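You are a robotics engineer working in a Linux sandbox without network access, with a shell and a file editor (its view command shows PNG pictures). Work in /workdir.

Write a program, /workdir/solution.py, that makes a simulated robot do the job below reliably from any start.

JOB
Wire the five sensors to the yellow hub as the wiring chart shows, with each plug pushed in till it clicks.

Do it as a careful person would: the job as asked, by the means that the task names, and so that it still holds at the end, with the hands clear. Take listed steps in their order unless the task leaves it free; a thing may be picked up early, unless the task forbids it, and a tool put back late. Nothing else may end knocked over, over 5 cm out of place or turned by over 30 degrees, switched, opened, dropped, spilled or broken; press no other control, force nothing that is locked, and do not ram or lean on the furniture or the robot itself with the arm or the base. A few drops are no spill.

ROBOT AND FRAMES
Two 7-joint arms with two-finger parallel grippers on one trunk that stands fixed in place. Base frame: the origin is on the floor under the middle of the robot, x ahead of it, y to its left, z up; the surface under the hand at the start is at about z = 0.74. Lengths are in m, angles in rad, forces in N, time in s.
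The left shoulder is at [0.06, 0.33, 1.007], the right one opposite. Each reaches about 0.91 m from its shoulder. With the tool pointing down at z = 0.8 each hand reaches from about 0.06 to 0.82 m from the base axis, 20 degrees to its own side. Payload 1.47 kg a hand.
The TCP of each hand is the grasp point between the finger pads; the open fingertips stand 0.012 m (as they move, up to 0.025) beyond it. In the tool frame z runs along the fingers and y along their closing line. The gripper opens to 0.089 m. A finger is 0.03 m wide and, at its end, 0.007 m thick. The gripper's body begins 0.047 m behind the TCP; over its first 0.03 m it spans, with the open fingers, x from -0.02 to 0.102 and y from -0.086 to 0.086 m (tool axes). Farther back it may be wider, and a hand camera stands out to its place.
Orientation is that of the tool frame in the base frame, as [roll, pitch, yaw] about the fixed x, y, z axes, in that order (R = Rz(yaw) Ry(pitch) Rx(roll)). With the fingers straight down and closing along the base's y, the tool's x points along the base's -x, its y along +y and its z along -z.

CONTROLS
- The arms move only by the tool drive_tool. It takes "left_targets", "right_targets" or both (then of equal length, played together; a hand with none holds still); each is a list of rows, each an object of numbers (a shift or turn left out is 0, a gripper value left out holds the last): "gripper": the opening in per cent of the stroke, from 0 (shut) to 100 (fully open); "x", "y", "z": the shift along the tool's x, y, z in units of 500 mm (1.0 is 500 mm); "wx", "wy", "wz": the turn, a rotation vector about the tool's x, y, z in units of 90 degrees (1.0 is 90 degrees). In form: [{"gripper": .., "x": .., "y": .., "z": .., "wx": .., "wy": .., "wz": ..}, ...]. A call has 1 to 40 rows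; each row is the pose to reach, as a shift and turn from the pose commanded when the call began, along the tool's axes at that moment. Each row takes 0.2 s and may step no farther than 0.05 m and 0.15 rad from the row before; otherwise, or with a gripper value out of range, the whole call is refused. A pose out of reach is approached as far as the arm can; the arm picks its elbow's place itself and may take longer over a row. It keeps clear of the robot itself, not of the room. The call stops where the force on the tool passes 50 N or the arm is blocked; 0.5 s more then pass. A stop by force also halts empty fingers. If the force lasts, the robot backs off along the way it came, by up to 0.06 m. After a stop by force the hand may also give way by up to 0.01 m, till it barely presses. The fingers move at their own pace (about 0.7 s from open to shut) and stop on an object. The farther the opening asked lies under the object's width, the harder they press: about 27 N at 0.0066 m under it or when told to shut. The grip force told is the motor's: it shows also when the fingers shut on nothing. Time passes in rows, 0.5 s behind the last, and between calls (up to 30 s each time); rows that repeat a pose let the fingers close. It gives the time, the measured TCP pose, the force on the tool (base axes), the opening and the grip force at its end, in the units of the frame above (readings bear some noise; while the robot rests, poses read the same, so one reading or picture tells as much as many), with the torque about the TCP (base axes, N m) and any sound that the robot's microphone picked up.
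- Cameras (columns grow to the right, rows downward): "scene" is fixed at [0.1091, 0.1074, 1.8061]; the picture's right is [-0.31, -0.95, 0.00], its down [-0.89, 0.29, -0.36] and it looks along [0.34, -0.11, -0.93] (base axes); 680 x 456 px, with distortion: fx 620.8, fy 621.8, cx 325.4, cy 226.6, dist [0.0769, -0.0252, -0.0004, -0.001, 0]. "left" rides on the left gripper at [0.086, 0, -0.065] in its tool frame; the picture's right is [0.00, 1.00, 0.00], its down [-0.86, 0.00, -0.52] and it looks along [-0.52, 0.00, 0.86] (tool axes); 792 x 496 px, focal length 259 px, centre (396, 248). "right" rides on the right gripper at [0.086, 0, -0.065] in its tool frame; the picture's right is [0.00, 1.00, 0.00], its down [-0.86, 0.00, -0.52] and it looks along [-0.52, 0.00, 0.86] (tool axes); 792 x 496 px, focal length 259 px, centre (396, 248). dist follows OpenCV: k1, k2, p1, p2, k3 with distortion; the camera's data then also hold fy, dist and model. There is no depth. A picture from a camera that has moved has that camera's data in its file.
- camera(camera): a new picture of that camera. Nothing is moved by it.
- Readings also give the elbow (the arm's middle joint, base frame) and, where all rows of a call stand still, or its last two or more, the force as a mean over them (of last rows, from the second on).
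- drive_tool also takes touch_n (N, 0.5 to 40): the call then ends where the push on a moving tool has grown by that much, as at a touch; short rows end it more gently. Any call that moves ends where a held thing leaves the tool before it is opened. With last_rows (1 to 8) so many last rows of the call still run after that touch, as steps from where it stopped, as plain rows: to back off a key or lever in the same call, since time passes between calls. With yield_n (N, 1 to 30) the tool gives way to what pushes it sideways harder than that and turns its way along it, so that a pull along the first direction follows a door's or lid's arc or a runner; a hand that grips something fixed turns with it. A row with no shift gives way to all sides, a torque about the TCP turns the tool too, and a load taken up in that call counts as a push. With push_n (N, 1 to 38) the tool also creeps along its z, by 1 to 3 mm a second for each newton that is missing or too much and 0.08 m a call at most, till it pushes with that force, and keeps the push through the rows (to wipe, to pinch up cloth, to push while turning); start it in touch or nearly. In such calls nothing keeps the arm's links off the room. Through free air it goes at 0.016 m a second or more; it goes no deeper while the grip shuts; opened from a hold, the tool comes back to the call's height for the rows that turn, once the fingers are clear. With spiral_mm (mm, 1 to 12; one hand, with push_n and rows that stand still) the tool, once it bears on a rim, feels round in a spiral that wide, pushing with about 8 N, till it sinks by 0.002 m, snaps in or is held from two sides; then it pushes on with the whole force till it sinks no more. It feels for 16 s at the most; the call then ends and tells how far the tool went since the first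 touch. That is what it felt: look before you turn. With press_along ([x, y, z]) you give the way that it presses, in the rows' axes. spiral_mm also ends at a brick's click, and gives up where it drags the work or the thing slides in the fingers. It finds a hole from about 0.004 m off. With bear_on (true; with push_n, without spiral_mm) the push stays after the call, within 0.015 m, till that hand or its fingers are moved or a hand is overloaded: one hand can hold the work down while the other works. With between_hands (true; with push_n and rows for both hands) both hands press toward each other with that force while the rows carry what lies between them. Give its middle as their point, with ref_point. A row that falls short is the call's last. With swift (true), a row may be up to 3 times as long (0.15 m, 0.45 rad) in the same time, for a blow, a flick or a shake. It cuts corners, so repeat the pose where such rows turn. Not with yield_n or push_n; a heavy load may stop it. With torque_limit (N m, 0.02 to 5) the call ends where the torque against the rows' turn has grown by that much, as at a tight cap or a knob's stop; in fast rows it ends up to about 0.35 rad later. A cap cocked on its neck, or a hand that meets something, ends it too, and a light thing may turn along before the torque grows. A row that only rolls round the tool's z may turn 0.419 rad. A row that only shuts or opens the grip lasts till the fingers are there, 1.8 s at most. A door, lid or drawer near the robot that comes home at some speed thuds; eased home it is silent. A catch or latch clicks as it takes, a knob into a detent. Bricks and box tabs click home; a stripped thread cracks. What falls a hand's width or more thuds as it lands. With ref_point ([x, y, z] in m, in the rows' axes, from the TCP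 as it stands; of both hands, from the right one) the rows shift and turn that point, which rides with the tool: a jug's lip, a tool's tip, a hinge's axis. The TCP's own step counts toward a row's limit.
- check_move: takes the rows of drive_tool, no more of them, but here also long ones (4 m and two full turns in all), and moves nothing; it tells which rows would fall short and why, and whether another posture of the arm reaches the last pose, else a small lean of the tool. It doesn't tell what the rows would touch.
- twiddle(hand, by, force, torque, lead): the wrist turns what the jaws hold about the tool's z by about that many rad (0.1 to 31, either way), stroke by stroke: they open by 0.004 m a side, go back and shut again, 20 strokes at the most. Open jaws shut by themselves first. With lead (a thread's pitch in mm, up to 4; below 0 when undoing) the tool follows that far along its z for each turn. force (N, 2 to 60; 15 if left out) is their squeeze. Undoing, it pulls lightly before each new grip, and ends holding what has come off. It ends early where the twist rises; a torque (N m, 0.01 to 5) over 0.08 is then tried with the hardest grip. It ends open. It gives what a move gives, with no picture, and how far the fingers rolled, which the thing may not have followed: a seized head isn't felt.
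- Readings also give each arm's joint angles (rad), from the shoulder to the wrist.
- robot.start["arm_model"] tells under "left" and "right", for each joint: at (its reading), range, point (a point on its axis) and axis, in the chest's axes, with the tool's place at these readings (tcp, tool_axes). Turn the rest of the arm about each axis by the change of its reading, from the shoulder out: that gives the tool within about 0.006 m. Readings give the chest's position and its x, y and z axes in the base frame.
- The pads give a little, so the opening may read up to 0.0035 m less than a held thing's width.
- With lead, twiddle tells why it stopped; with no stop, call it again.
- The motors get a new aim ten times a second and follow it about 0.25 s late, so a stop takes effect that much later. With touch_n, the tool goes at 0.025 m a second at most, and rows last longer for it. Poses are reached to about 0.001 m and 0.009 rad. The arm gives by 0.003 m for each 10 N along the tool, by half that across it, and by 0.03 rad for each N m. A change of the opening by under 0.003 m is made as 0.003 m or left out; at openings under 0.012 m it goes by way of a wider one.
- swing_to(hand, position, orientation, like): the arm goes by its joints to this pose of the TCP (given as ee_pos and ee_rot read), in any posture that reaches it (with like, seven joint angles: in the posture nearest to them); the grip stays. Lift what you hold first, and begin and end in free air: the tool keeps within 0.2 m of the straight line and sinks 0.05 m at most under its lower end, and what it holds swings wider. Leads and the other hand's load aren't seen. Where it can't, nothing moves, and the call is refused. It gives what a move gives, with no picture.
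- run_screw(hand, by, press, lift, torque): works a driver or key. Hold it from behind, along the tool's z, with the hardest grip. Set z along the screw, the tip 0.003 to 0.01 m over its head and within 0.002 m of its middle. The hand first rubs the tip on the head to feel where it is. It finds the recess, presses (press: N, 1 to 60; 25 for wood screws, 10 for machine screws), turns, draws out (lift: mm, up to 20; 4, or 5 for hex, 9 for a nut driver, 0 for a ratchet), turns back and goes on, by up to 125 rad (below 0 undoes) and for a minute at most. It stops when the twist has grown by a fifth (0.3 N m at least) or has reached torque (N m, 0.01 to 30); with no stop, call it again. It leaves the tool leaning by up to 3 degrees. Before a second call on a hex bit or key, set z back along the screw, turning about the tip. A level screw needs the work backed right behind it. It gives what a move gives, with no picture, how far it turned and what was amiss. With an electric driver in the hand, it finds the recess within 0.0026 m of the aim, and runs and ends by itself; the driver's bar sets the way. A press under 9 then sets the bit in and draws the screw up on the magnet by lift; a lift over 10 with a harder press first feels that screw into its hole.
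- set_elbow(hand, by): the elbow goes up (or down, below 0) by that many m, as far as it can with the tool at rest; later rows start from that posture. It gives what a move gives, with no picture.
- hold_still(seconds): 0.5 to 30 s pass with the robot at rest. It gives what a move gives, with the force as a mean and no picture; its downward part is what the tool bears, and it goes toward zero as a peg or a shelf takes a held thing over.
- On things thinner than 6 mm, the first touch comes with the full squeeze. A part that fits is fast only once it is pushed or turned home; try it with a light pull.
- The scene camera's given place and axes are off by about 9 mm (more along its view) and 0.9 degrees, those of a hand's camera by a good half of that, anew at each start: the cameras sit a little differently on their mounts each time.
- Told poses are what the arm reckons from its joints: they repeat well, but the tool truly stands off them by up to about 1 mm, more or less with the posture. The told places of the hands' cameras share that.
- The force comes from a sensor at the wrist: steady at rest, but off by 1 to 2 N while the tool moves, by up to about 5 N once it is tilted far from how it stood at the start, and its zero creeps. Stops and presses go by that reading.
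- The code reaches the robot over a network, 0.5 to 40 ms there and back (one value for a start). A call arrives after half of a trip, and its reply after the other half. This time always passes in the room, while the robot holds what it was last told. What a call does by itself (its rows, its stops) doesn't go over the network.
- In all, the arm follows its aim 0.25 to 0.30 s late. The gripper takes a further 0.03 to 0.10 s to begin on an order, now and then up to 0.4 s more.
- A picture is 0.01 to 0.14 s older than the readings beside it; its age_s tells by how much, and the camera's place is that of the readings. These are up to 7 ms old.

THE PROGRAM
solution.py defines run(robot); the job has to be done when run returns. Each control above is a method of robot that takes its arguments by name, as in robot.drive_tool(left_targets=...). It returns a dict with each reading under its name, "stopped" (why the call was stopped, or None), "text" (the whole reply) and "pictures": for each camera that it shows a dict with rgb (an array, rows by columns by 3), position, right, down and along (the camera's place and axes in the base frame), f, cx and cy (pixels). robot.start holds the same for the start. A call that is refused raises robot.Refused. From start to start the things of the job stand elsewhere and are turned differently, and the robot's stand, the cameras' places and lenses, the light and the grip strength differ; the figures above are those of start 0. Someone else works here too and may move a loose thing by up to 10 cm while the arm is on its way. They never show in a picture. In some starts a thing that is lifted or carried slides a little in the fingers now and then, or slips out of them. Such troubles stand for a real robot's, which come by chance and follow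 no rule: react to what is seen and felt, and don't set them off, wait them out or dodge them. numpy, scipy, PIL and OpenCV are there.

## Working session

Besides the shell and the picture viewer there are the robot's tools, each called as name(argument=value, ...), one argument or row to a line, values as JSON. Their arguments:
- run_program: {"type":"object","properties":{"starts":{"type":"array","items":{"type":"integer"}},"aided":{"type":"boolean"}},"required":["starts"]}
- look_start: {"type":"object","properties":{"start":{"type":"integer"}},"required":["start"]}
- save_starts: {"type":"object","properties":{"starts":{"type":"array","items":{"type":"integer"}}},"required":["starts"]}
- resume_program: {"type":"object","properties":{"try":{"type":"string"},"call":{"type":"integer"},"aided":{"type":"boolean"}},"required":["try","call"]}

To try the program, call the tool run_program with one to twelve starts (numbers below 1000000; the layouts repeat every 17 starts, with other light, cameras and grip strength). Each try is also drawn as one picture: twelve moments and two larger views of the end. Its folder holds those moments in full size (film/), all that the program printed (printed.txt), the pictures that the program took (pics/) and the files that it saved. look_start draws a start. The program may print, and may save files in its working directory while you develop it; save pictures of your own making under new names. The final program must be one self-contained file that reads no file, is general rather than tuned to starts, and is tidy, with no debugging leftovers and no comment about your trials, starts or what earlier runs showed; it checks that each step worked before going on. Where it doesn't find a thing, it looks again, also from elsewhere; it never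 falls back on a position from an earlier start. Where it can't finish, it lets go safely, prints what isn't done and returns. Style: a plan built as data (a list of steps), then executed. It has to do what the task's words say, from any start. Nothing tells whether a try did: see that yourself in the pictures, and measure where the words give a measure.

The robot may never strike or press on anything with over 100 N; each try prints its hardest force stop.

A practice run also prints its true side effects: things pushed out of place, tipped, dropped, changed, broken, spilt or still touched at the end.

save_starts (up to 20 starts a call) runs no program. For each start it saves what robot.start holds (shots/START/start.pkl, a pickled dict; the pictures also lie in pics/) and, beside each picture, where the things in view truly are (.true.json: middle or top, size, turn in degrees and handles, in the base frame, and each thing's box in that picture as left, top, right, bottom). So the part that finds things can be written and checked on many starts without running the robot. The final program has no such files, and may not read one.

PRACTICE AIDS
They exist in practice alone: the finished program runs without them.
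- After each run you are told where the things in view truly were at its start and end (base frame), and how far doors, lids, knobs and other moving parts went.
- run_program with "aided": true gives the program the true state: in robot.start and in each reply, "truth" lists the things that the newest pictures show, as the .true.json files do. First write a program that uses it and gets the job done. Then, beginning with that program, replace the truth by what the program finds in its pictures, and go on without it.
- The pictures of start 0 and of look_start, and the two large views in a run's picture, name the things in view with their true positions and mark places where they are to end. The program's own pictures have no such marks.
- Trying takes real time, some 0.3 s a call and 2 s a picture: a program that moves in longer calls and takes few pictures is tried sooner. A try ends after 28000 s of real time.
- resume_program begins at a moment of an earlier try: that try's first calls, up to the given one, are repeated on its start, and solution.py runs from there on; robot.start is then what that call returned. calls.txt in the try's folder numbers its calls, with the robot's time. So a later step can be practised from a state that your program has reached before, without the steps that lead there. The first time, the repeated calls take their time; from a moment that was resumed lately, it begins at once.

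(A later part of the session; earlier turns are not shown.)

```bash
cd /workdir; mkdir -p dev; cat > dev/lib0.py <<'EOF'
import numpy as np, cv2, pickle, time
from scipy.spatial.transform import Rotation as Rot, Slerp
def unit(v):
    v=np.asarray(v,float); return v/np.linalg.norm(v)
def rv(v): return Rot.from_rotvec(v).as_matrix()
DOWN=np.diag([-1.,1,-1])
class Rig:
    def __init__(s,robot):
        s.r=robot; s.last=dict(robot.start); s.n=0; s.t0=time.time()
    def upd(s,rep,tag=''):
        s.last.update(rep)
        return rep
    def pose(s,h):
        return np.array(s.last[h+'_ee_pos']),Rot.from_euler('xyz',s.last[h+'_ee_rot']).as_matrix()
    def rows(s,h,way,step=0.04,turn=0.12,grip=None):
        p0,R0=s.pose(h); out=[]; p,R=p0,R0
        for q,Q in way:
            q=np.array(q,float)
            w=Rot.from_matrix(R.T@Q).as_rotvec()
            n=max(1,int(np.ceil(max(np.linalg.norm(q-p)/step,np.linalg.norm(w)/turn))))
            for k in range(1,n+1):
                pk=p+(q-p)*k/n; Rk=R@rv(w*k/n)
                d=R0.T@(pk-p0)/0.5; a=Rot.from_matrix(R0.T@Rk).as_rotvec()/(np.pi/2)
                row=dict(x=d[0],y=d[1],z=d[2],wx=a[0],wy=a[1],wz=a[2])
                row={k:float(v) for k,v in row.items()}
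                if grip is not None: row['gripper']=grip
                out.append(row)
            p,R=q,Q
        return out
    def go(s,h,p,R,step=0.04,turn=0.12,grip=None,**kw):
        while True:
            rows=s.rows(h,[(p,R)],step,turn,grip)
            rep=s.upd(s.r.drive_tool(**{h+'_targets':rows[:40]},**kw))
            if len(rows)<=40 or rep['stopped']: break
        q,Q=s.pose(h)
        print(f"go {h} t={rep['clock']} wall={time.time()-s.t0:.1f} err={np.round((q-p)*1000,1)} rot={np.round(Rot.from_matrix(Q@R.T).as_rotvec(),3)} F={rep[h+'_force']} w={rep[h+'_width']} stop={rep['stopped']} q={rep[h+'_joint angles']} pics={list(rep.get('pictures',{}))} snd={rep.get('sound')}")
        return rep
    def grip(s,h,g,n=1):
        rep=s.upd(s.r.drive_tool(**{h+'_targets':[{'gripper':g}]*n}))
        print(f"grip {h} t={rep['clock']} F={rep[h+'_force']} w={rep[h+'_width']} gf={rep[h+'_gripper_force']} stop={rep['stopped']}")
        return rep
    def snap(s,c,name=None):
        rep=s.r.camera(camera=c); pic=rep['pictures'][c]
        s.n+=1
        pickle.dump((pic,{k:v for k,v in s.last.items() if k not in('pictures','text')},rep.get('truth')),open(f'snap{s.n:03d}_{name or c}.pkl','wb'))
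        return pic
EOF
cat dev/lib0.py > solution.py; cat >> solution.py <<'EOF'
def run(robot):
    g=Rig(robot)
    print(robot.start.keys())
    rep=g.go('right',[0.35,-0.45,1.05],DOWN)
    print(rep['text']); print(rep.keys())
    tilt=lambda a: rv([0,np.radians(a),0])@DOWN
    g.go('left',[0.40,0.18,0.80],DOWN); g.snap('left')
    g.go('left',[0.40,0.18,0.785],tilt(30)); g.snap('left')
    g.go('left',[0.40,0.18,0.79],tilt(-25)); g.snap('left')
    g.go('left',[0.40,0.18,0.90],DOWN)
    g.go('left',[0.48,-0.05,0.90],tilt(30)); g.snap('left')
    g.go('left',[0.50,-0.05,0.825],tilt(30)); g.snap('left')
    g.go('left',[0.42,-0.05,0.825],tilt(30)); g.snap('left')
    g.go('left',[0.42,-0.05,0.825],tilt(0)); g.snap('left')
    g.grip('left',0); g.snap('left'); g.snap('scene')
    rep=robot.camera(camera='right'); print(rep.keys(), rep['text'])
EOF
```

```text
(no output)
```

run_program(
  starts=[0],
  aided=true,
)

```text
start 0: the program ran to its end; ended at 18 s after 20 calls; force stops 0; side effects: none; picture: runs/003_start0/film.png
truly, at the start (base frame, m): yellow lead middle [0.615, 0.423, 0.743]; yellow plug middle [0.479, 0.429, 0.747], turned -83.0 degrees; yellow plug middle [0.485, 0.383, 0.747], turned -83.0 degrees; orange lead middle [0.499, 0.304, 0.743]; orange plug middle [0.362, 0.31, 0.747], turned -83.0 degrees; orange plug middle [0.368, 0.265, 0.747], turned -83.0 degrees; green lead middle [0.53, 0.172, 0.743]; green plug middle [0.397, 0.203, 0.747], turned -94.0 degrees; green plug middle [0.394, 0.158, 0.747], turned -94.0 degrees; purple lead middle [0.57, -0.336, 0.743]; purple plug middle [0.444, -0.285, 0.747], turned -103.0 degrees; purple plug middle [0.434, -0.329, 0.747], turned -103.0 degrees; blue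 lead middle [0.569, -0.47, 0.743]; blue plug middle [0.451, -0.401, 0.747], turned -111.0 degrees; blue plug middle [0.435, -0.444, 0.747], turned -111.0 degrees; wiring chart middle [0.757, -0.09, 0.873], turned -92.0 degrees
truly, at the end (base frame, m): yellow lead middle [0.615, 0.423, 0.743]; yellow plug middle [0.479, 0.429, 0.747], turned -83.0 degrees; yellow plug middle [0.485, 0.383, 0.747], turned -83.0 degrees; orange lead middle [0.499, 0.304, 0.743]; green lead middle [0.53, 0.172, 0.743]; green plug middle [0.397, 0.203, 0.747], turned -94.0 degrees; green plug middle [0.394, 0.158, 0.747], turned -94.0 degrees; purple lead middle [0.57, -0.336, 0.743]; purple plug middle [0.444, -0.285, 0.747], turned -103.0 degrees; purple plug middle [0.434, -0.329, 0.747], turned -103.0 degrees; blue lead middle [0.569, -0.47, 0.743]; blue plug middle [0.451, -0.401, 0.747], turned -111.0 degrees; blue plug middle [0.435, -0.444, 0.747], turned -111.0 degrees; wiring chart middle [0.757, -0.09, 0.873], turned -92.0 degrees
042, 0.361, 1.3021]
right_ee_pos: [0.349, -0.4506, 1.0498]
right_ee_rot: [3.138, 0.001, -3.138]
right_force: [-0.2, -0.1, 0.0]
right_wrist_torque: [0.02, -0.02, 0.0]
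right_width: 0.0887
right_gripper_force: 0.0
right_joint angles: [0.981, -1.086, -0.803, 2.253, -0.703, 1.752, -2.768]
right_elbow: [-0.0442, -0.552, 1.1761]
right joints allow a turn about the tool's z of: [6.283, -0.873]
chest position: [0.0001, 0.0002, 1.0071]
chest axes: [[1.0, -0.0001, 0.0], [0.0001, 1.0, -0.0001], [0.0, 0.0001, 1.0]]
dict_keys(['stopped', 'text', 'clock', 'left_ee_pos', 'left_ee_rot', 'left_force', 'left_wrist_torque', 'left_width', 'left_gripper_force', 'left_joint angles', 'left_elbow', 'right_ee_pos', 'right_ee_rot', 'right_force', 'right_wrist_torque', 'right_width', 'right_gripper_force', 'right_joint angles', 'right_elbow', "right joints allow a turn about the tool's z of", 'chest position', 'chest axes', 'truth', 'pictures'])
go left t=4.1 wall=5.2 err=[-0.5 -0.2 -0.2] rot=[0.002 0.003 0.002] F=[0.3, -0.2, -0.1] w=0.0887 stop=None q=[0.674, 0.002, -0.257, 2.597, 0.0, 0.548, -2.724] pics=[] snd=None
go left t=5.7 wall=7.8 err=[ 0.8 -0.8  0.9] rot=[-0.003 -0.006  0.   ] F=[1.8, 0.2, 0.0] w=0.0887 stop=None q=[0.553, 0.368, -0.237, 2.131, 0.26, 1.166, -2.998] pics=[] snd=None
go left t=8.2 wall=12.1 err=[ 0.   0.3 -1. ] rot=[ 0.001  0.003 -0.001] F=[-0.7, -0.6, 0.2] w=0.0887 stop=None q=[0.543, -0.007, -0.25, 2.724, -1.511, 0.124, -1.367] pics=[] snd=None
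go left t=9.7 wall=15.3 err=[-1.8 -0.3  0. ] rot=[-0.005 -0.005 -0.005] F=[-0.3, 0.0, -0.2] w=0.0887 stop=None q=[0.949, -0.286, -0.52, 2.505, -0.178, 0.888, -2.588] pics=[] snd=None
go left t=11.7 wall=17.7 err=[ 2.1  0.4 -1.3] rot=[ 0.007 -0.001 -0.003] F=[1.5, 0.2, 0.4] w=0.0887 stop=None q=[0.808, 0.831, -0.365, 1.061, 0.508, 1.765, -2.674] pics=[] snd=None
go left t=13.4 wall=21.0 err=[-0.3  0.1  1.1] rot=[-0.001  0.005  0.006] F=[1.5, 0.2, 0.0] w=0.0887 stop=None q=[0.764, 0.958, -0.323, 1.04, 0.517, 1.66, -2.707] pics=[] snd=None
go left t=14.4 wall=23.3 err=[-0.2  0.4 -0.7] rot=[-0.001 -0.004  0.002] F=[1.5, 0.4, 0.1] w=0.0887 stop=None q=[0.942, 0.695, -0.36, 1.515, 0.522, 1.45, -2.721] pics=[] snd=None
go left t=16.8 wall=27.4 err=[ 0.6  0.  -0.6] rot=[-0.002  0.007 -0.004] F=[0.1, 0.1, -0.1] w=0.0887 stop=None q=[1.279, 0.414, -0.501, 1.995, 0.281, 0.803, -2.529] pics=[] snd=None
grip left t=18.2 F=[-0.2, 0.2, 0.0] w=0.0 gf=18.2 stop=None
dict_keys(['stopped', 'text', 'taken', 'truth', 'pictures']) taken
```

```bash
cd /workdir; ls runs/003_start0 runs/003_start0/pics; cat runs/003_start0/calls.txt | cut -c1-150 | head -8; cd runs/003_start0/pics;  python3 -c "
import cv2,numpy as np,glob
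f=sorted(glob.glob('*left.png')); print(f)
ims=[cv2.imread(x) for x in f][-8:]
cv2.imwrite('/workdir/tmp/a.png',np.vstack([np.hstack(ims[0:2]),np.hstack(ims[2:4])]))
cv2.imwrite('/workdir/tmp/b.png',np.vstack([np.hstack(ims[4:6]),np.hstack(ims[6:8])]))
"
```

```text
runs/003_start0:
calls.txt
film
film.png
pics
printed.txt
snap001_left.pkl
snap002_left.pkl
snap003_left.pkl
snap004_left.pkl
snap005_left.pkl
snap006_left.pkl
snap007_left.pkl
snap008_left.pkl
snap009_scene.pkl
solution.py

runs/003_start0/pics:
000_left.json
000_left.png
000_right.json
000_right.png
000_scene.json
000_scene.png
003_left.json
003_left.png
006_left.json
006_left.png
008_left.json
008_left.png
012_left.json
012_left.png
014_left.json
014_left.png
016_left.json
016_left.png
019_left.json
019_left.png
021_left.json
021_left.png
022_scene.json
022_scene.png
023_right.json
023_right.png
1 2.0 s drive_tool
2 4.1 s drive_tool
3 4.2 s camera
4 5.7 s drive_tool
5 5.8 s camera
6 8.2 s drive_tool
7 8.2 s camera
8 9.7 s drive_tool
['000_left.png', '003_left.png', '006_left.png', '008_left.png', '012_left.png', '014_left.png', '016_left.png', '019_left.png', '021_left.png']
```

View /workdir/tmp/a.png

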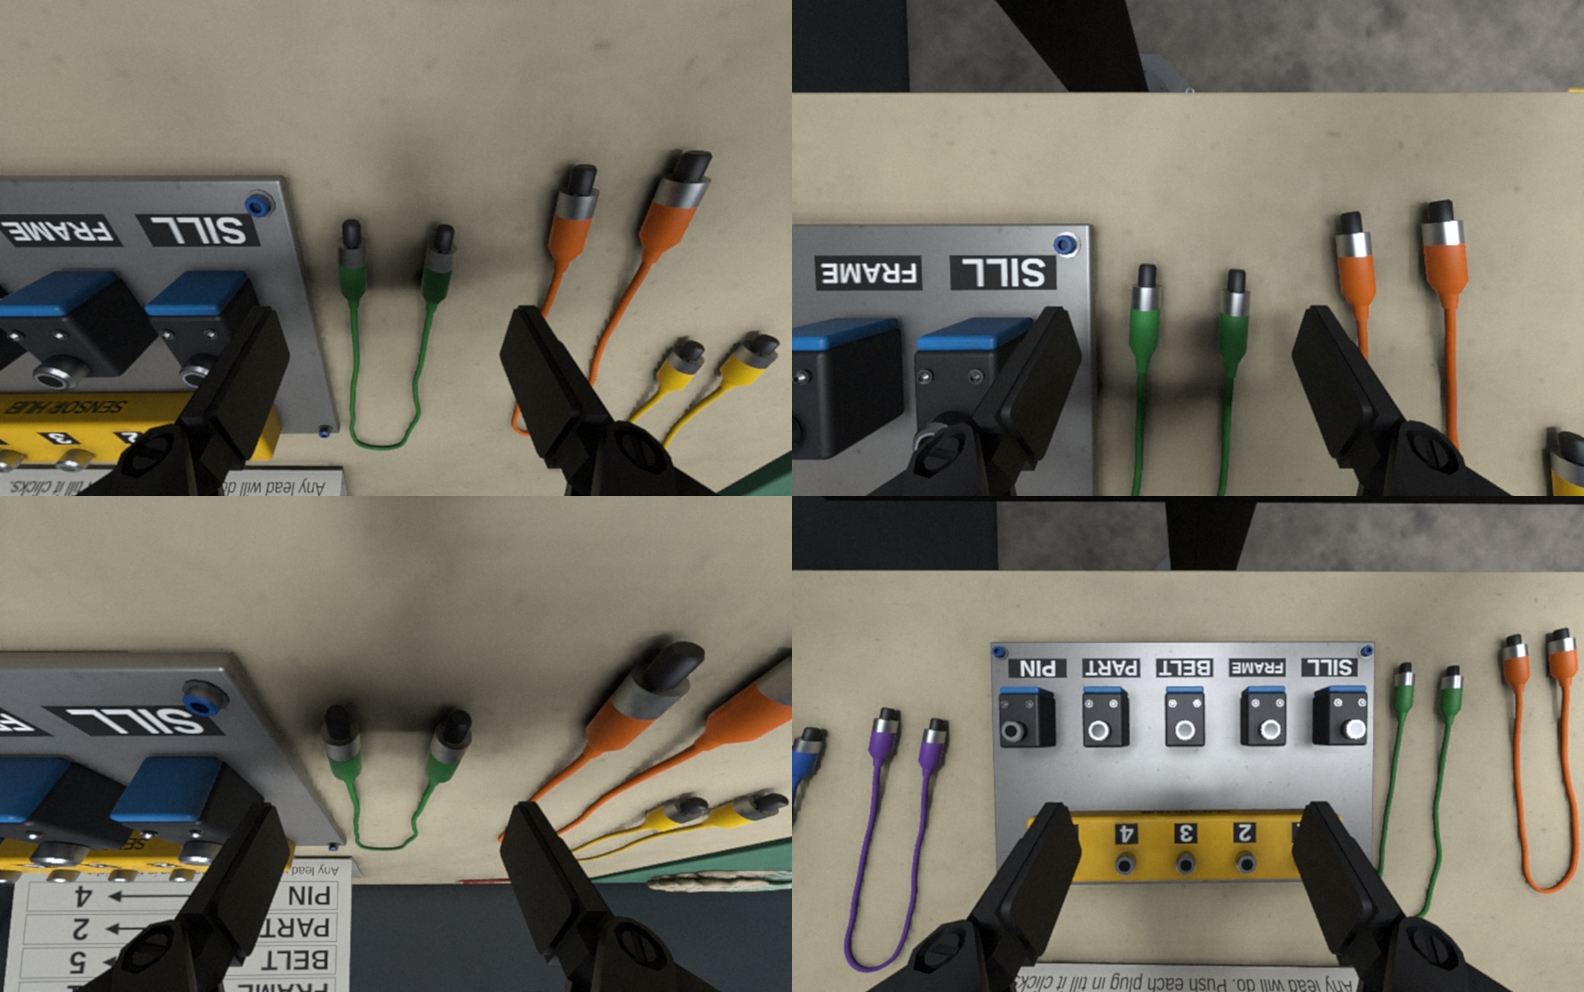

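View /workdir/tmp/b.png

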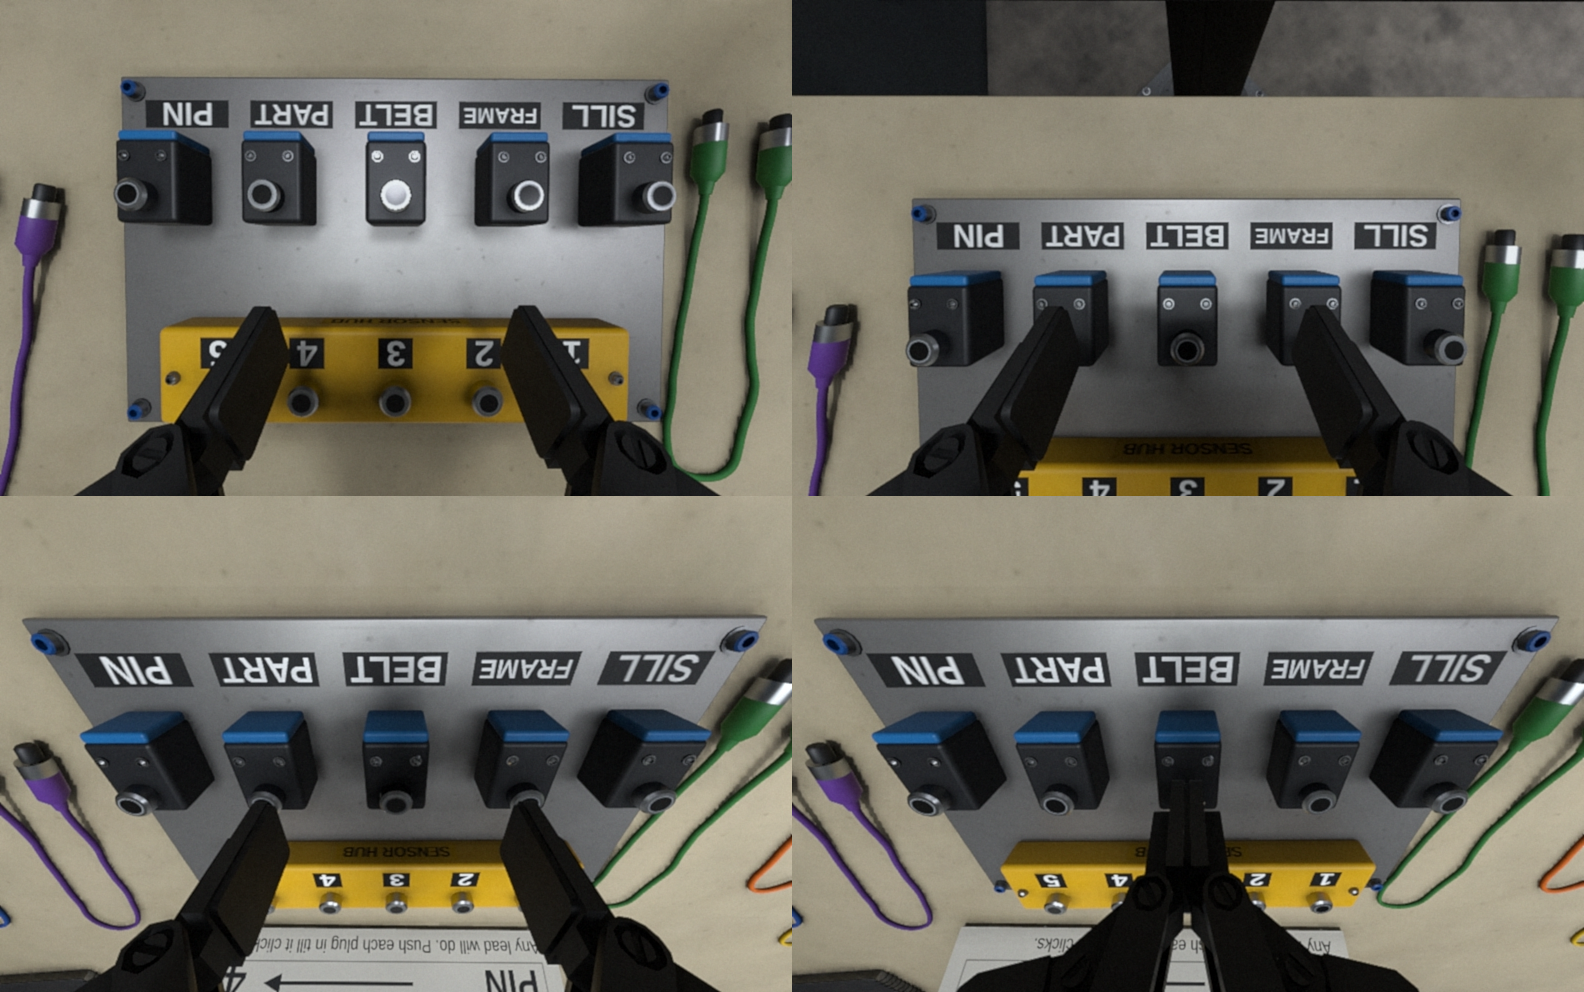

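```bash
cd /workdir; cat > dev/vis.py <<'EOF'
import numpy as np, cv2, json, pickle, glob
def load(path):
    d=json.load(open(path[:-4]+'.json'))
    for k in ('position','right','down','along'): d[k]=np.array(d[k])
    d['rgb']=cv2.imread(path)[...,::-1].copy()
    return d
def proj(c,P):
    q=np.asarray(P,float)-c['position']
    z=q@c['along']
    return np.stack([c['cx']+c['f']*(q@c['right'])/z,c['cy']+c['f']*(q@c['down'])/z],-1)
def ray(c,uv):
    uv=np.asarray(uv,float)
    return c['along']+((uv[...,0]-c['cx'])/c['f'])[...,None]*c['right']+((uv[...,1]-c['cy'])/c['f'])[...,None]*c['down']
def onz(c,uv,z):
    d=ray(c,uv); return c['position']+d*((z-c['position'][2])/d[...,2])[...,None]
def tri(obs):
    A=np.zeros((3,3));b=np.zeros(3)
    for c,uv in obs:
        d=ray(c,uv);d/=np.linalg.norm(d);M=np.eye(3)-np.outer(d,d);A+=M;b+=M@c['position']
    P=np.linalg.solve(A,b)
    return P,[np.round(proj(c,P)-uv,1) for c,uv in obs]
def plane(c,o,ex,ey,w,h,s):
    u,v=np.meshgrid((np.arange(int(w/s))+.5)*s-w/2,(np.arange(int(h/s))+.5)*s-h/2)
    P=np.array(o)+u[...,None]*np.array(ex)+v[...,None]*np.array(ey)
    uv=proj(c,P).astype(np.float32)
    return cv2.remap(c['rgb'],uv[...,0],uv[...,1],cv2.INTER_CUBIC)
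def save(n,rgb): cv2.imwrite('/workdir/tmp/'+n+'.png',np.ascontiguousarray(rgb[...,::-1]))
def grid(ims,n):
    ims=list(ims); h=max(i.shape[0] for i in ims); w=max(i.shape[1] for i in ims)
    ims=[np.pad(i,((0,h-i.shape[0]),(0,w-i.shape[1]),(0,0))) for i in ims]
    while len(ims)%n: ims.append(np.zeros_like(ims[0]))
    return np.vstack([np.hstack(ims[k:k+n]) for k in range(0,len(ims),n)])
EOF
cd dev; python3 -c "
from vis import *
C={k:load(f'../runs/003_start0/pics/{k:03d}_left.png') for k in (3,6,8,12,14,16,19,21)}
print('PIN',tri([(C[12],(1013-792,731-496)),(C[14],(128,194)),(C[16],(919-792,350)),(C[19],(131,803-496))]))
print('PART',tri([(C[12],(1098-792,730-496)),(C[14],(261,194)),(C[21],(1055-792,804-496))]))
print('BELT',tri([(C[12],(1184-792,730-496)),(C[14],(395,194)),(C[16],(1187-792,350)),(C[19],(396,804-496))]))
print('SILL',tri([(C[12],(1356-792,729-496)),(C[14],(661,195)),(C[16],(1453-792,350)),(C[19],(660,803-496))]))
print('3',tri([(C[12],(1185-792,865-496)),(C[14],(395,404)),(C[19],(396,908-496))]))
print('2',tri([(C[12],(1246-792,864-496)),(C[14],(488,403)),(C[19],(463,907-496))]))
print('4',tri([(C[12],(1125-792,865-496)),(C[14],(302,404)),(C[19],(329,909-496))]))
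print('corner PIN near',tri([(C[12],(991-792,643-496)),(C[14],(121,77)),(C[16],(912-792,199)),(C[19],(23,620-496))]))
print('corner SILL near',tri([(C[12],(1376-792,641-496)),(C[14],(669,81)),(C[16],(1462-792,198)),(C[19],(767,617-496))]))
print('far',onz(C[14],(127,421),.746),onz(C[14],(664,422),.746))
a=plane(C[6],[0.40,0.18,0.7475],[1,0,0],[0,-1,0],0.09,0.07,0.0001)
b=cv2.resize(C[16]['rgb'][260:400,330:460],None,fx=5,fy=5,interpolation=cv2.INTER_CUBIC)
for k in range(0,900,100): a[:15,k]=255;a[:,k][::10]=255
save('a',np.hstack([a,np.clip((b/255.)**.6*255,0,255).astype(np.uint8)]))
print(C[6]['position'])
"
```

```text
PIN (array([ 0.43337679, -0.19066813,  0.78819275]), [array([-1.5, -0.6]), array([2.1, 1.3]), array([ 1.3, -2.6]), array([0.4, 2.3])])
PART (array([ 0.43281242, -0.12100674,  0.78816277]), [array([ 0.3, -0.5]), array([0.7, 1. ]), array([-1.1,  0.3])])
BELT (array([ 0.43295161, -0.05060212,  0.78900136]), [array([ 1.6, -0.6]), array([-0.1,  1.7]), array([-1.1, -2. ]), array([-1.3,  1.5])])
SILL (array([0.43249136, 0.08799634, 0.78917793]), [array([ 1.3, -0.6]), array([-1.7,  1.2]), array([-1.4, -2.1]), array([-0.3,  1.9])])
3 (array([ 0.54693775, -0.05057825,  0.78244356]), [array([1.1, 0.6]), array([-1.2, -1.2]), array([-0.3,  0.1])])
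2 (array([0.54632821, 0.00108321, 0.78210163]), [array([1.4, 0.3]), array([-1.7, -1. ]), array([-0.5,  0.3])])
4 (array([ 0.5463833 , -0.10159957,  0.78344612]), [array([-0.1,  0.9]), array([-0.2, -1.6]), array([0.4, 0.1])])
corner PIN near (array([ 0.34827527, -0.23501813,  0.74887776]), [array([-0.1, -1.1]), array([1.9, 2.4]), array([ 0.1, -1.1]), array([-1.6,  1.6])])
corner SILL near (array([0.3476182 , 0.13247948, 0.74887671]), [array([0.9, 0. ]), array([-1.4,  0.1]), array([-1.7, -0.2]), array([2.2, 0.5])])
far [ 0.58356456 -0.23787614  0.746     ] [0.58185363 0.13830095 0.746     ]
[0.3582 0.1796 0.885 ]
```

View /workdir/tmp/a.png

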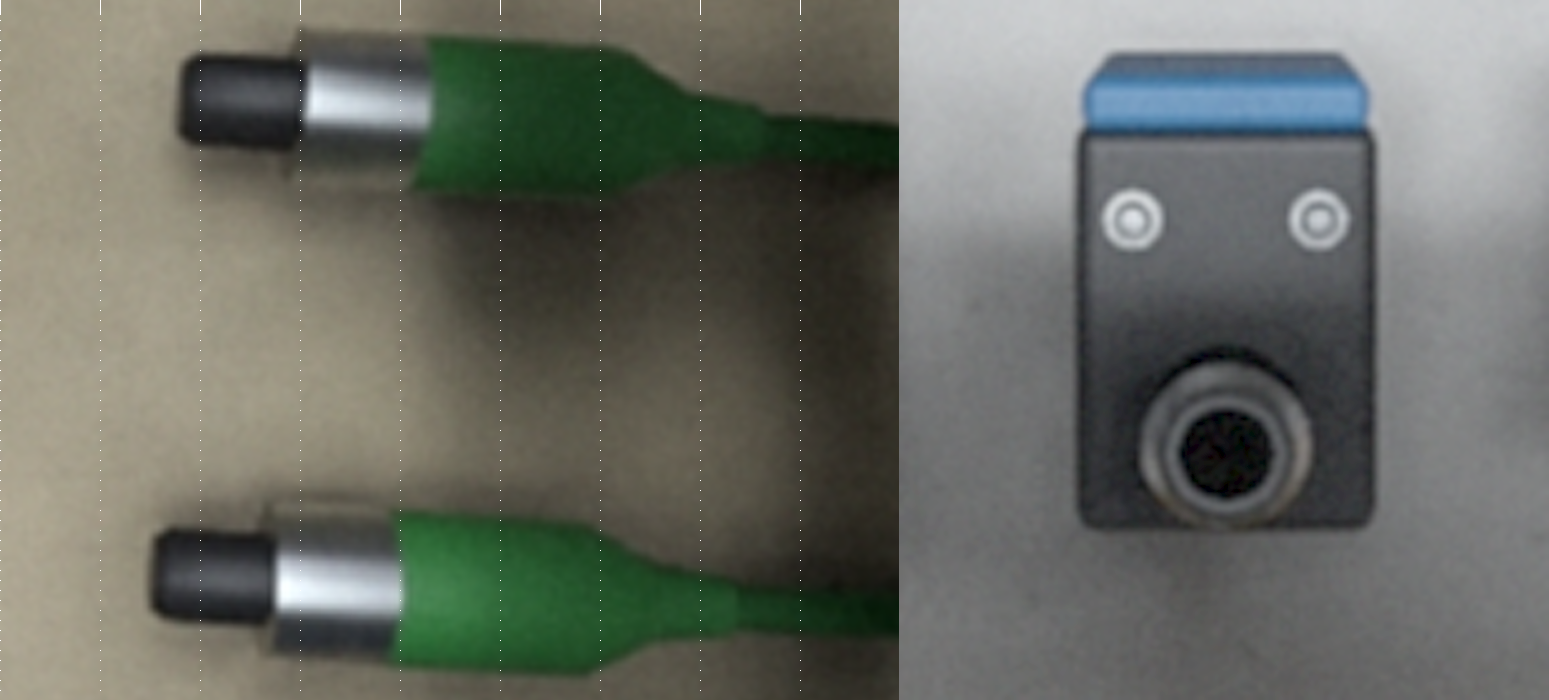

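```bash
cd /workdir; cat dev/lib0.py > solution.py; cat >> solution.py <<'EOF'
def run(robot):
    g=Rig(robot)
    tilt=lambda a: rv([0,np.radians(a),0])@DOWN
    g.go('right',[0.35,-0.45,1.05],DOWN)
    h='left'
    for a,op in ((0,100),(0,50),(0,30),(0,18),(30,18),(45,18),(55,18),(60,18),(65,18)):
        g.go(h,[0.345,0.38,0.785],tilt(a),grip=op)
        g.grip(h,op)
        rep=g.go(h,[0.345,0.38,0.745],tilt(a),step=0.002,touch_n=3)
        print('TOUCH',a,op,rep['left_ee_pos'],rep['left_width'],rep['left_wrist_torque'])
    print(rep['text'])
    g.go(h,[0.345,0.38,0.785],tilt(60))
    g.go('right',[0.40,0.10,0.90],rv([np.radians(35),0,0])@rv([0,0,np.pi/2])@DOWN)
    g.snap('right'); g.snap('scene')
    print(robot.check_move(left_targets=g.rows(h,[([0.6,0.38,0.785],tilt(60))])))
EOF
```

```text
(no output)
```

run_program(
  starts=[0],
  aided=true,
)

```text
start 0: the program ran to its end; ended at 54 s after 33 calls; force stops 0; side effects: none; picture: runs/004_start0/film.png
truly, at the start (base frame, m): yellow lead middle [0.615, 0.423, 0.743]; yellow plug middle [0.479, 0.429, 0.747], turned -83.0 degrees; yellow plug middle [0.485, 0.383, 0.747], turned -83.0 degrees; orange lead middle [0.499, 0.304, 0.743]; orange plug middle [0.362, 0.31, 0.747], turned -83.0 degrees; orange plug middle [0.368, 0.265, 0.747], turned -83.0 degrees; green lead middle [0.53, 0.172, 0.743]; green plug middle [0.397, 0.203, 0.747], turned -94.0 degrees; green plug middle [0.394, 0.158, 0.747], turned -94.0 degrees; purple lead middle [0.57, -0.336, 0.743]; purple plug middle [0.444, -0.285, 0.747], turned -103.0 degrees; purple plug middle [0.434, -0.329, 0.747], turned -103.0 degrees; blue lead middle [0.569, -0.47, 0.743]; blue plug middle [0.451, -0.401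, 0.747], turned -111.0 degrees; blue plug middle [0.435, -0.444, 0.747], turned -111.0 degrees; wiring chart middle [0.757, -0.09, 0.873], turned -92.0 degrees
truly, at the end (base frame, m): yellow lead middle [0.615, 0.423, 0.743]; yellow plug middle [0.479, 0.429, 0.747], turned -83.0 degrees; yellow plug middle [0.485, 0.383, 0.747], turned -83.0 degrees; orange lead middle [0.499, 0.304, 0.743]; orange plug middle [0.362, 0.31, 0.747], turned -83.0 degrees; orange plug middle [0.368, 0.265, 0.747], turned -83.0 degrees; green lead middle [0.53, 0.172, 0.743]; green plug middle [0.397, 0.203, 0.747], turned -94.0 degrees; green plug middle [0.394, 0.158, 0.747], turned -94.0 degrees; purple lead middle [0.57, -0.336, 0.743]; purple plug middle [0.444, -0.285, 0.747], turned -103.0 degrees; purple plug middle [0.434, -0.329, 0.747], turned -103.0 degrees; blue lead middle [0.569, -0.47, 0.743]; blue plug middle [0.451, -0.401, 0.747], turned -111.0 degrees; wiring chart middle [0.757, -0.09, 0.873], turned -92.0 degrees
.0 rad; no clear posture reaches the last pose from here; it does with the tool turned by [0.0, -0.524, 0.0] rad about the base axes)', 'truth': [{'name': 'yellow lead', 'centre': [0.615, 0.423, 0.743], 'corners': [[0.508, 0.432, 0.747], [0.514, 0.387, 0.747], [0.707, 0.416, 0.742], [0.699, 0.449, 0.742]], 'top_z': 0.747}, {'name': 'yellow plug', 'centre': [0.479, 0.429, 0.747], 'size': [0.015, 0.015, 0.047], 'yaw': -83.0, 'tilt': 90, 'foot_top_z': [0.74, 0.755]}, {'name': 'yellow plug', 'centre': [0.485, 0.383, 0.747], 'size': [0.015, 0.015, 0.047], 'yaw': -83.0, 'tilt': 90, 'foot_top_z': [0.74, 0.755]}, {'name': 'orange lead', 'centre': [0.499, 0.304, 0.743], 'corners': [[0.392, 0.314, 0.747], [0.397, 0.268, 0.747], [0.591, 0.297, 0.742], [0.582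, 0.33, 0.742]], 'top_z': 0.747}, {'name': 'orange plug', 'centre': [0.362, 0.31, 0.747], 'size': [0.015, 0.015, 0.047], 'yaw': -83.0, 'tilt': 90, 'foot_top_z': [0.74, 0.755]}, {'name': 'orange plug', 'centre': [0.368, 0.265, 0.747], 'size': [0.015, 0.015, 0.047], 'yaw': -83.0, 'tilt': 90, 'foot_top_z': [0.74, 0.755]}, {'name': 'green lead', 'centre': [0.53, 0.172, 0.743], 'corners': [[0.424, 0.156, 0.747], [0.613, 0.145, 0.742], [0.618, 0.182, 0.742], [0.427, 0.201, 0.747]], 'top_z': 0.747}, {'name': 'green plug', 'centre': [0.397, 0.203, 0.747], 'size': [0.015, 0.015, 0.047], 'yaw': -94.0, 'tilt': 90, 'foot_top_z': [0.74, 0.755]}, {'name': 'green plug', 'centre': [0.394, 0.158, 0.747], 'size': [0.015, 0.015, 0.047], 'yaw': -94.0, 'tilt': 90, 'foot_top_z': [0.74, 0.755]}, {'name': 'purple lead', 'centre': [0.57, -0.336, 0.743], 'corners': [[0.463, -0.335, 0.747], [0.654, -0.374, 0.742], [0.657, -0.34, 0.742], [0.473, -0.291, 0.747]], 'top_z': 0.747}, {'name': 'purple plug', 'centre': [0.444, -0.285, 0.747], 'size': [0.015, 0.015, 0.047], 'yaw': -103.0, 'tilt': 90, 'foot_top_z': [0.74, 0.755]}, {'name': 'purple plug', 'centre': [0.434, -0.329, 0.747], 'size': [0.015, 0.015, 0.047], 'yaw': -103.0, 'tilt': 90, 'foot_top_z': [0.74, 0.755]}, {'name': 'blue lead', 'centre': [0.569, -0.47, 0.743], 'corners': [[0.462, -0.455, 0.747], [0.645, -0.516, 0.742], [0.655, -0.482, 0.742], [0.479, -0.412, 0.747]], 'top_z': 0.747}, {'name': 'blue plug', 'centre': [0.451, -0.401, 0.747], 'size': [0.015, 0.015, 0.047], 'yaw': -111.0, 'tilt': 90, 'foot_top_z': [0.74, 0.755]}, {'name': 'wiring chart', 'centre': [0.757, -0.09, 0.873], 'size': [0.42, 0.193, 0.265], 'yaw': -92.0, 'tilt': 0, 'foot_top_z': [0.74, 1.005]}], 'pictures': {}}
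```

```bash
cd /workdir; grep -E "TOUCH" runs/004_start0/printed.txt; grep -E "^go" runs/004_start0/printed.txt | tail -5 | cut -c1-330;  tail -1 runs/004_start0/printed.txt | cut -c1-700; ls runs/004_start0/pics runs/004_start0/film; cd dev; python3 -c "
from vis import *
f=sorted(glob.glob('../runs/004_start0/pics/*.png'))
save('a',grid([load(x)['rgb'] for x in f[-2:]],2))"
```

```text
TOUCH 0 100 [0.345, 0.3798, 0.7521] 0.0887 [0.01, 0.02, -0.01]
TOUCH 0 50 [0.3449, 0.3804, 0.7636] 0.0447 [-0.06, 0.01, -0.02]
TOUCH 0 30 [0.3452, 0.3805, 0.765] 0.0267 [0.04, -0.02, 0.0]
TOUCH 0 18 [0.3449, 0.3793, 0.7653] 0.016 [0.0, 0.03, -0.01]
TOUCH 30 18 [0.3454, 0.3808, 0.7695] 0.0155 [0.02, 0.18, -0.02]
TOUCH 45 18 [0.3448, 0.3796, 0.7688] 0.0155 [-0.01, 0.12, -0.02]
TOUCH 55 18 [0.3455, 0.3803, 0.7671] 0.0155 [0.02, 0.19, -0.04]
TOUCH 60 18 [0.3446, 0.3802, 0.7658] 0.016 [0.03, 0.15, -0.03]
TOUCH 65 18 [0.345, 0.3794, 0.7645] 0.0155 [-0.01, 0.12, -0.06]
go left t=44.2 wall=48.7 err=[-0.4  0.2 20.8] rot=[-0.001  0.002 -0.002] F=[2.3, 0.0, 1.1] w=0.016 stop=stopped in row 12 (left hand): the force on the tool changed by as much as was asked; the commanded pose now lies on the row's line, as far along as the tool got q=[2.297, -0.901, -2.314, 1.913, -0.492, 1.745, -2.77] pics=[] s
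go left t=45.0 wall=49.6 err=[0.2 0.  0.2] rot=[ 0.004 -0.001  0.004] F=[2.9, -0.7, 0.7] w=0.0155 stop=None q=[2.32, -0.93, -2.313, 1.843, -0.461, 1.864, -2.754] pics=[] snd=None
go left t=48.8 wall=53.6 err=[ 0.  -0.6 19.5] rot=[0.004 0.002 0.003] F=[2.7, -0.3, 1.3] w=0.0155 stop=stopped in row 13 (left hand): the force on the tool changed by as much as was asked; the commanded pose now lies on the row's line, as far along as the tool got q=[2.33, -0.983, -2.328, 1.829, -0.49, 1.841, -2.742] pics=[] snd
go left t=49.6 wall=54.4 err=[-0.2  0.1  0. ] rot=[-0.007  0.002  0.001] F=[2.5, -0.2, 0.5] w=0.0155 stop=None q=[2.248, -0.887, -2.251, 1.918, -0.485, 1.787, -2.756] pics=[] snd=None
go right t=54.0 wall=59.4 err=[-2.1 -9.7  2.2] rot=[-0.011  0.011 -0.035] F=[1.2, 0.3, 0.4] w=0.0887 stop=None q=[2.553, -1.649, -1.388, 2.197, -1.562, 1.166, -3.065] pics=[] snd=None
{'stopped': None, 'text': 'left hand would fall short: row 6, 7 (row 6: joint 7 at its end (1 is at the shoulder); short by 0.034 m and 0.0 rad; no clear posture reaches the last pose from here; it does with the tool turned by [0.0, -0.524, 0.0] rad about the base axes)', 'left hand would fall short': 'row 6, 7 (row 6: joint 7 at its end (1 is at the shoulder); short by 0.034 m and 0.0 rad; no clear posture reaches the last pose from here; it does with the tool turned by [0.0, -0.524, 0.0] rad about the base axes)', 'truth': [{'name': 'yellow lead', 'centre': [0.615, 0.423, 0.743], 'corners': [[0.508, 0.432, 0.747], [0.514, 0.387, 0.747], [0.707, 0.416, 0.742], [0.699, 0.449, 0.742]], 'top_z
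runs/004_start0/film:
00_0s.png
01_5s.png
02_11s.png
03_16s.png
04_22s.png
05_28s.png
06_33s.png
07_40s.png
08_45s.png
09_54s.png
10_54s.png
11_54s.png

runs/004_start0/pics:
000_left.json
000_left.png
000_right.json
000_right.png
000_scene.json
000_scene.png
040_right.json
040_right.png
041_scene.json
041_scene.png
```

View /workdir/tmp/a.png

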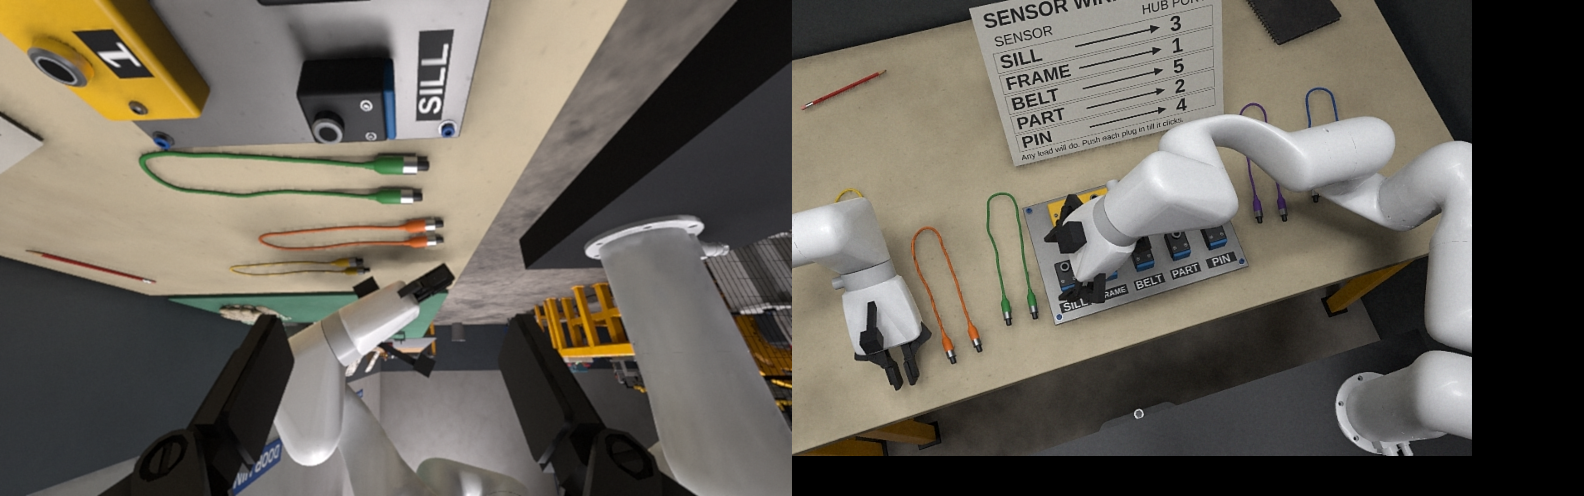

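```bash
cd /workdir; cat >> dev/lib0.py <<'EOF'
CORNER=np.array([-0.015,0,0.0253])
def slant(d,a):
    """tool frame for plug direction d (horizontal), slant a"""
    d=unit([d[0],d[1],0]); z=np.sin(a)*d+np.cos(a)*np.array([0,0,-1.]); x=np.cos(a)*d+np.sin(a)*np.array([0,0,1.])
    return np.column_stack([x,np.cross(z,x),z])
def upright(u,a):
    """tool frame with the plug down and the camera toward u"""
    u=unit([u[0],u[1],0]); b=np.pi/2-a
    z=-np.sin(b)*u+np.cos(b)*np.array([0,0,-1.]); x=np.cos(b)*u-np.sin(b)*np.array([0,0,1.])
    return np.column_stack([x,np.cross(z,x),z])
def plugs(rep,col):
    return [t for t in rep['truth'] if t['name']==col+' plug']
def show(rep,col):
    print('   ',[(t['centre'],t['yaw'],t['tilt']) for t in plugs(rep,col)])
def pick(g,h,t,a,c=0.030):
    y=np.radians(t['yaw']-90); d=np.array([np.cos(y),np.sin(y),0])
    R=slant(d,a); tip=np.array(t['centre'])+0.0235*d; tip[2]=0.7475
    corner=tip-c*d; corner[2]=0.7410
    p=corner-R@CORNER
    g.go(h,p+[0,0,0.08],R,grip=36)
    g.go(h,p+[0,0,0.01],R,grip=36); g.go(h,p,R,step=0.005)
    rep=g.grip(h,0)
    q,Q=g.pose(h)
    return Q.T@(tip-q),Q.T@d,rep
EOF
cat dev/lib0.py > solution.py; cat >> solution.py <<'EOF'
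def run(robot):
    g=Rig(robot)
    g.go('right',[0.35,-0.35,1.05],DOWN)
    h='left'; a=np.radians(60)
    t=min(plugs(robot.start,'green'),key=lambda t:t['centre'][1])
    tip,ax,rep=pick(g,h,t,a); show(rep,'green'); print(tip,ax)
    g.snap(h)
    p,R=g.pose(h)
    rep=g.go(h,p+[0,0,0.10],R); g.snap(h); show(rep,'green')
    S=np.array([0.4325,0.088,0.789]); U=upright([-1,0,0],a)
    rep=g.go(h,S+[0,0,0.04]-U@tip,U); g.snap(h); g.snap('scene');show(rep,'green')
    rep=g.go(h,S+[0,0,0.004]-U@tip,U); g.snap(h); show(rep,'green')
    g.go('right',[0.43,-0.10,0.86],rv([np.radians(10),0,0])@rv([0,0,np.pi/2])@DOWN)
    g.snap('right')
    p,R=g.pose(h)
    rep=g.upd(robot.drive_tool(left_targets=[{}]*10,push_n=25,spiral_mm=6,press_along=list(R.T@[0,0,-1])))
    print(rep['text']); show(rep,'green'); print(g.pose(h)[0]-p)
    g.snap(h); g.snap('right')
    rep=g.grip(h,36); show(rep,'green')
    p,R=g.pose(h)
    rep=g.go(h,p-0.06*R[:,2],R); g.snap(h); g.snap('right'); g.snap('scene'); show(rep,'green')
EOF
```

```text
(no output)
```

run_program(
  starts=[0],
  aided=true,
)

```text
start 0: the program ran to its end; ended at 24 s after 23 calls; force stops 0; side effects: none; picture: runs/005_start0/film.png
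truly, at the start (base frame, m): yellow lead middle [0.615, 0.423, 0.743]; yellow plug middle [0.479, 0.429, 0.747], turned -83.0 degrees; yellow plug middle [0.485, 0.383, 0.747], turned -83.0 degrees; orange lead middle [0.499, 0.304, 0.743]; orange plug middle [0.362, 0.31, 0.747], turned -83.0 degrees; orange plug middle [0.368, 0.265, 0.747], turned -83.0 degrees; green lead middle [0.53, 0.172, 0.743]; green plug middle [0.397, 0.203, 0.747], turned -94.0 degrees; green plug middle [0.394, 0.158, 0.747], turned -94.0 degrees; purple lead middle [0.57, -0.336, 0.743]; purple plug middle [0.444, -0.285, 0.747], turned -103.0 degrees; purple plug middle [0.434, -0.329, 0.747], turned -103.0 degrees; blue lead middle [0.569, -0.47, 0.743]; blue plug middle [0.451, -0.401, 0.747], turned -111.0 degrees; blue plug middle [0.435, -0.444, 0.747], turned -111.0 degrees; wiring chart middle [0.757, -0.09, 0.873], turned -92.0 degrees
truly, at the end (base frame, m): yellow lead middle [0.615, 0.423, 0.743]; yellow plug middle [0.479, 0.429, 0.747], turned -83.0 degrees; yellow plug middle [0.485, 0.383, 0.747], turned -83.0 degrees; orange lead middle [0.499, 0.304, 0.743]; orange plug middle [0.362, 0.31, 0.747], turned -83.0 degrees; orange plug middle [0.368, 0.265, 0.747], turned -83.0 degrees; green lead middle [0.508, 0.112, 0.791]; green plug middle [0.377, 0.183, 0.748], turned -112.0 degrees; green plug middle [0.434, 0.086, 0.8], turned -90.0 degrees; purple lead middle [0.57, -0.336, 0.743]; purple plug middle [0.444, -0.285, 0.747], turned -103.0 degrees; purple plug middle [0.434, -0.329, 0.747], turned -103.0 degrees; blue lead middle [0.569, -0.47, 0.743]; blue plug middle [0.451, -0.401, 0.747], turned -111.0 degrees; blue plug middle [0.435, -0.444, 0.747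], turned -111.0 degrees; wiring chart middle [0.757, -0.09, 0.873], turned -92.0 degrees
 t=8.6 wall=16.3 err=[-0.3  0.  -0.5] rot=[ 0.001  0.002 -0.001] F=[2.4, -0.3, 0.3] w=0.0147 stop=None q=[0.293, 0.731, 0.023, 1.461, 0.215, 1.974, -2.922] pics=[] snd=None
    [([0.393, 0.203, 0.748], -102.0, 90), ([0.394, 0.158, 0.847], -94.0, 90)]
go left t=12.0 wall=28.2 err=[-0.   0.6  1. ] rot=[ 0.001 -0.003  0.002] F=[-0.9, -0.5, -0.8] w=0.0147 stop=None q=[0.321, -0.175, 0.321, 2.644, -0.85, 0.346, -1.726] pics=[] snd=None
    [([0.377, 0.183, 0.748], -117.0, 90), ([0.433, 0.089, 0.854], -89.0, 1)]
go left t=12.9 wall=34.0 err=[ 0.7 -0.9 -0. ] rot=[ 0.    -0.005 -0.005] F=[-1.2, -0.6, -0.2] w=0.0147 stop=None q=[0.25, -0.045, 0.36, 2.615, -1.161, 0.302, -1.454] pics=[] snd=None
    [([0.377, 0.183, 0.748], -117.0, 90), ([0.433, 0.087, 0.817], -89.0, 0)]
go right t=16.3 wall=45.5 err=[-11.8 -34.8  27.6] rot=[-0.023  0.016 -0.23 ] F=[0.2, 0.2, -0.1] w=0.0887 stop=None q=[2.342, -2.021, -1.038, 2.339, -1.56, 2.103, -3.063] pics=[] snd=None
clock: 21.5
left_ee_pos: [0.4135, 0.0864, 0.8135]
left_ee_rot: [-3.138, 0.691, -3.14]
left_force: [0.2, -1.0, -2.3]
left_mean force: [-2.89, 0.12, 11.72]
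left_wrist_torque: [0.03, -0.19, 0.02]
left_width: 0.0147
left_gripper_force: 27.2
left_joint angles: [0.29, 0.049, 0.382, 2.59, -1.733, 0.428, -0.852]
left_elbow: [0.115, 0.293, 1.297]
right_ee_pos: [0.4182, -0.1353, 0.8878]
right_ee_rot: [3.128, 0.15, -1.805]
right_force: [0.0, -0.2, -0.1]
right_mean force: [0.23, 0.14, 0.11]
right_wrist_torque: [0.03, 0.0, 0.0]
right_width: 0.0887
right_gripper_force: 0.1
right_joint angles: [2.34, -2.019, -1.038, 2.339, -1.56, 2.103, -3.061]
right_elbow: [0.2841, -0.4959, 0.9039]
left joints allow a turn about the tool's z of: [2.094, -3.84]
the left tool went since the first touch: [-0.0007, -0.0004, -0.0145]
chest position: [0.0001, 0.0001, 1.0071]
chest axes: [[1.0, 0.0, 0.0], [0.0, 1.0, 0.0], [0.0, 0.0, 1.0]]
heard: snap
stopped in row 10 (left hand): it sank and bears again, or is held from two sides; the commanded pose is now the measured one
    [([0.377, 0.183, 0.748], -112.0, 90), ([0.434, 0.086, 0.8], -90.0, 0)]
[-0.0003 -0.0014 -0.0237]
grip left t=22.5 F=[-1.3, -0.1, -0.4] w=0.0315 gf=0.0 stop=None
    [([0.377, 0.183, 0.748], -112.0, 90), ([0.434, 0.086, 0.8], -90.0, 0)]
go left t=23.4 wall=67.3 err=[ 0.2 -0.3 -0.3] rot=[0. 0. 0.] F=[-1.3, -0.8, -0.4] w=0.0315 stop=None q=[0.346, -0.229, 0.403, 2.735, -1.347, 0.375, -1.148] pics=[] snd=None
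    [([0.377, 0.183, 0.748], -112.0, 90), ([0.434, 0.086, 0.8], -90.0, 0)]
```

```bash
cd /workdir/dev; python3 -c "
from vis import *
f=sorted(glob.glob('../runs/005_start0/pics/*.png'))[3:]
print([x[-14:] for x in f])
ims=[load(x)['rgb'] for x in f]
ims=[i[60:460,146:646] if i.shape[1]==792 else i[40:440,60:560] for i in ims]
save('a',grid(ims,4))"
```

```text
['s/007_left.png', 's/009_left.png', 's/012_left.png', '/013_scene.png', 's/015_left.png', '/017_right.png', 's/020_left.png', '/021_right.png', 's/024_left.png', '/025_right.png', '/026_scene.png']
```

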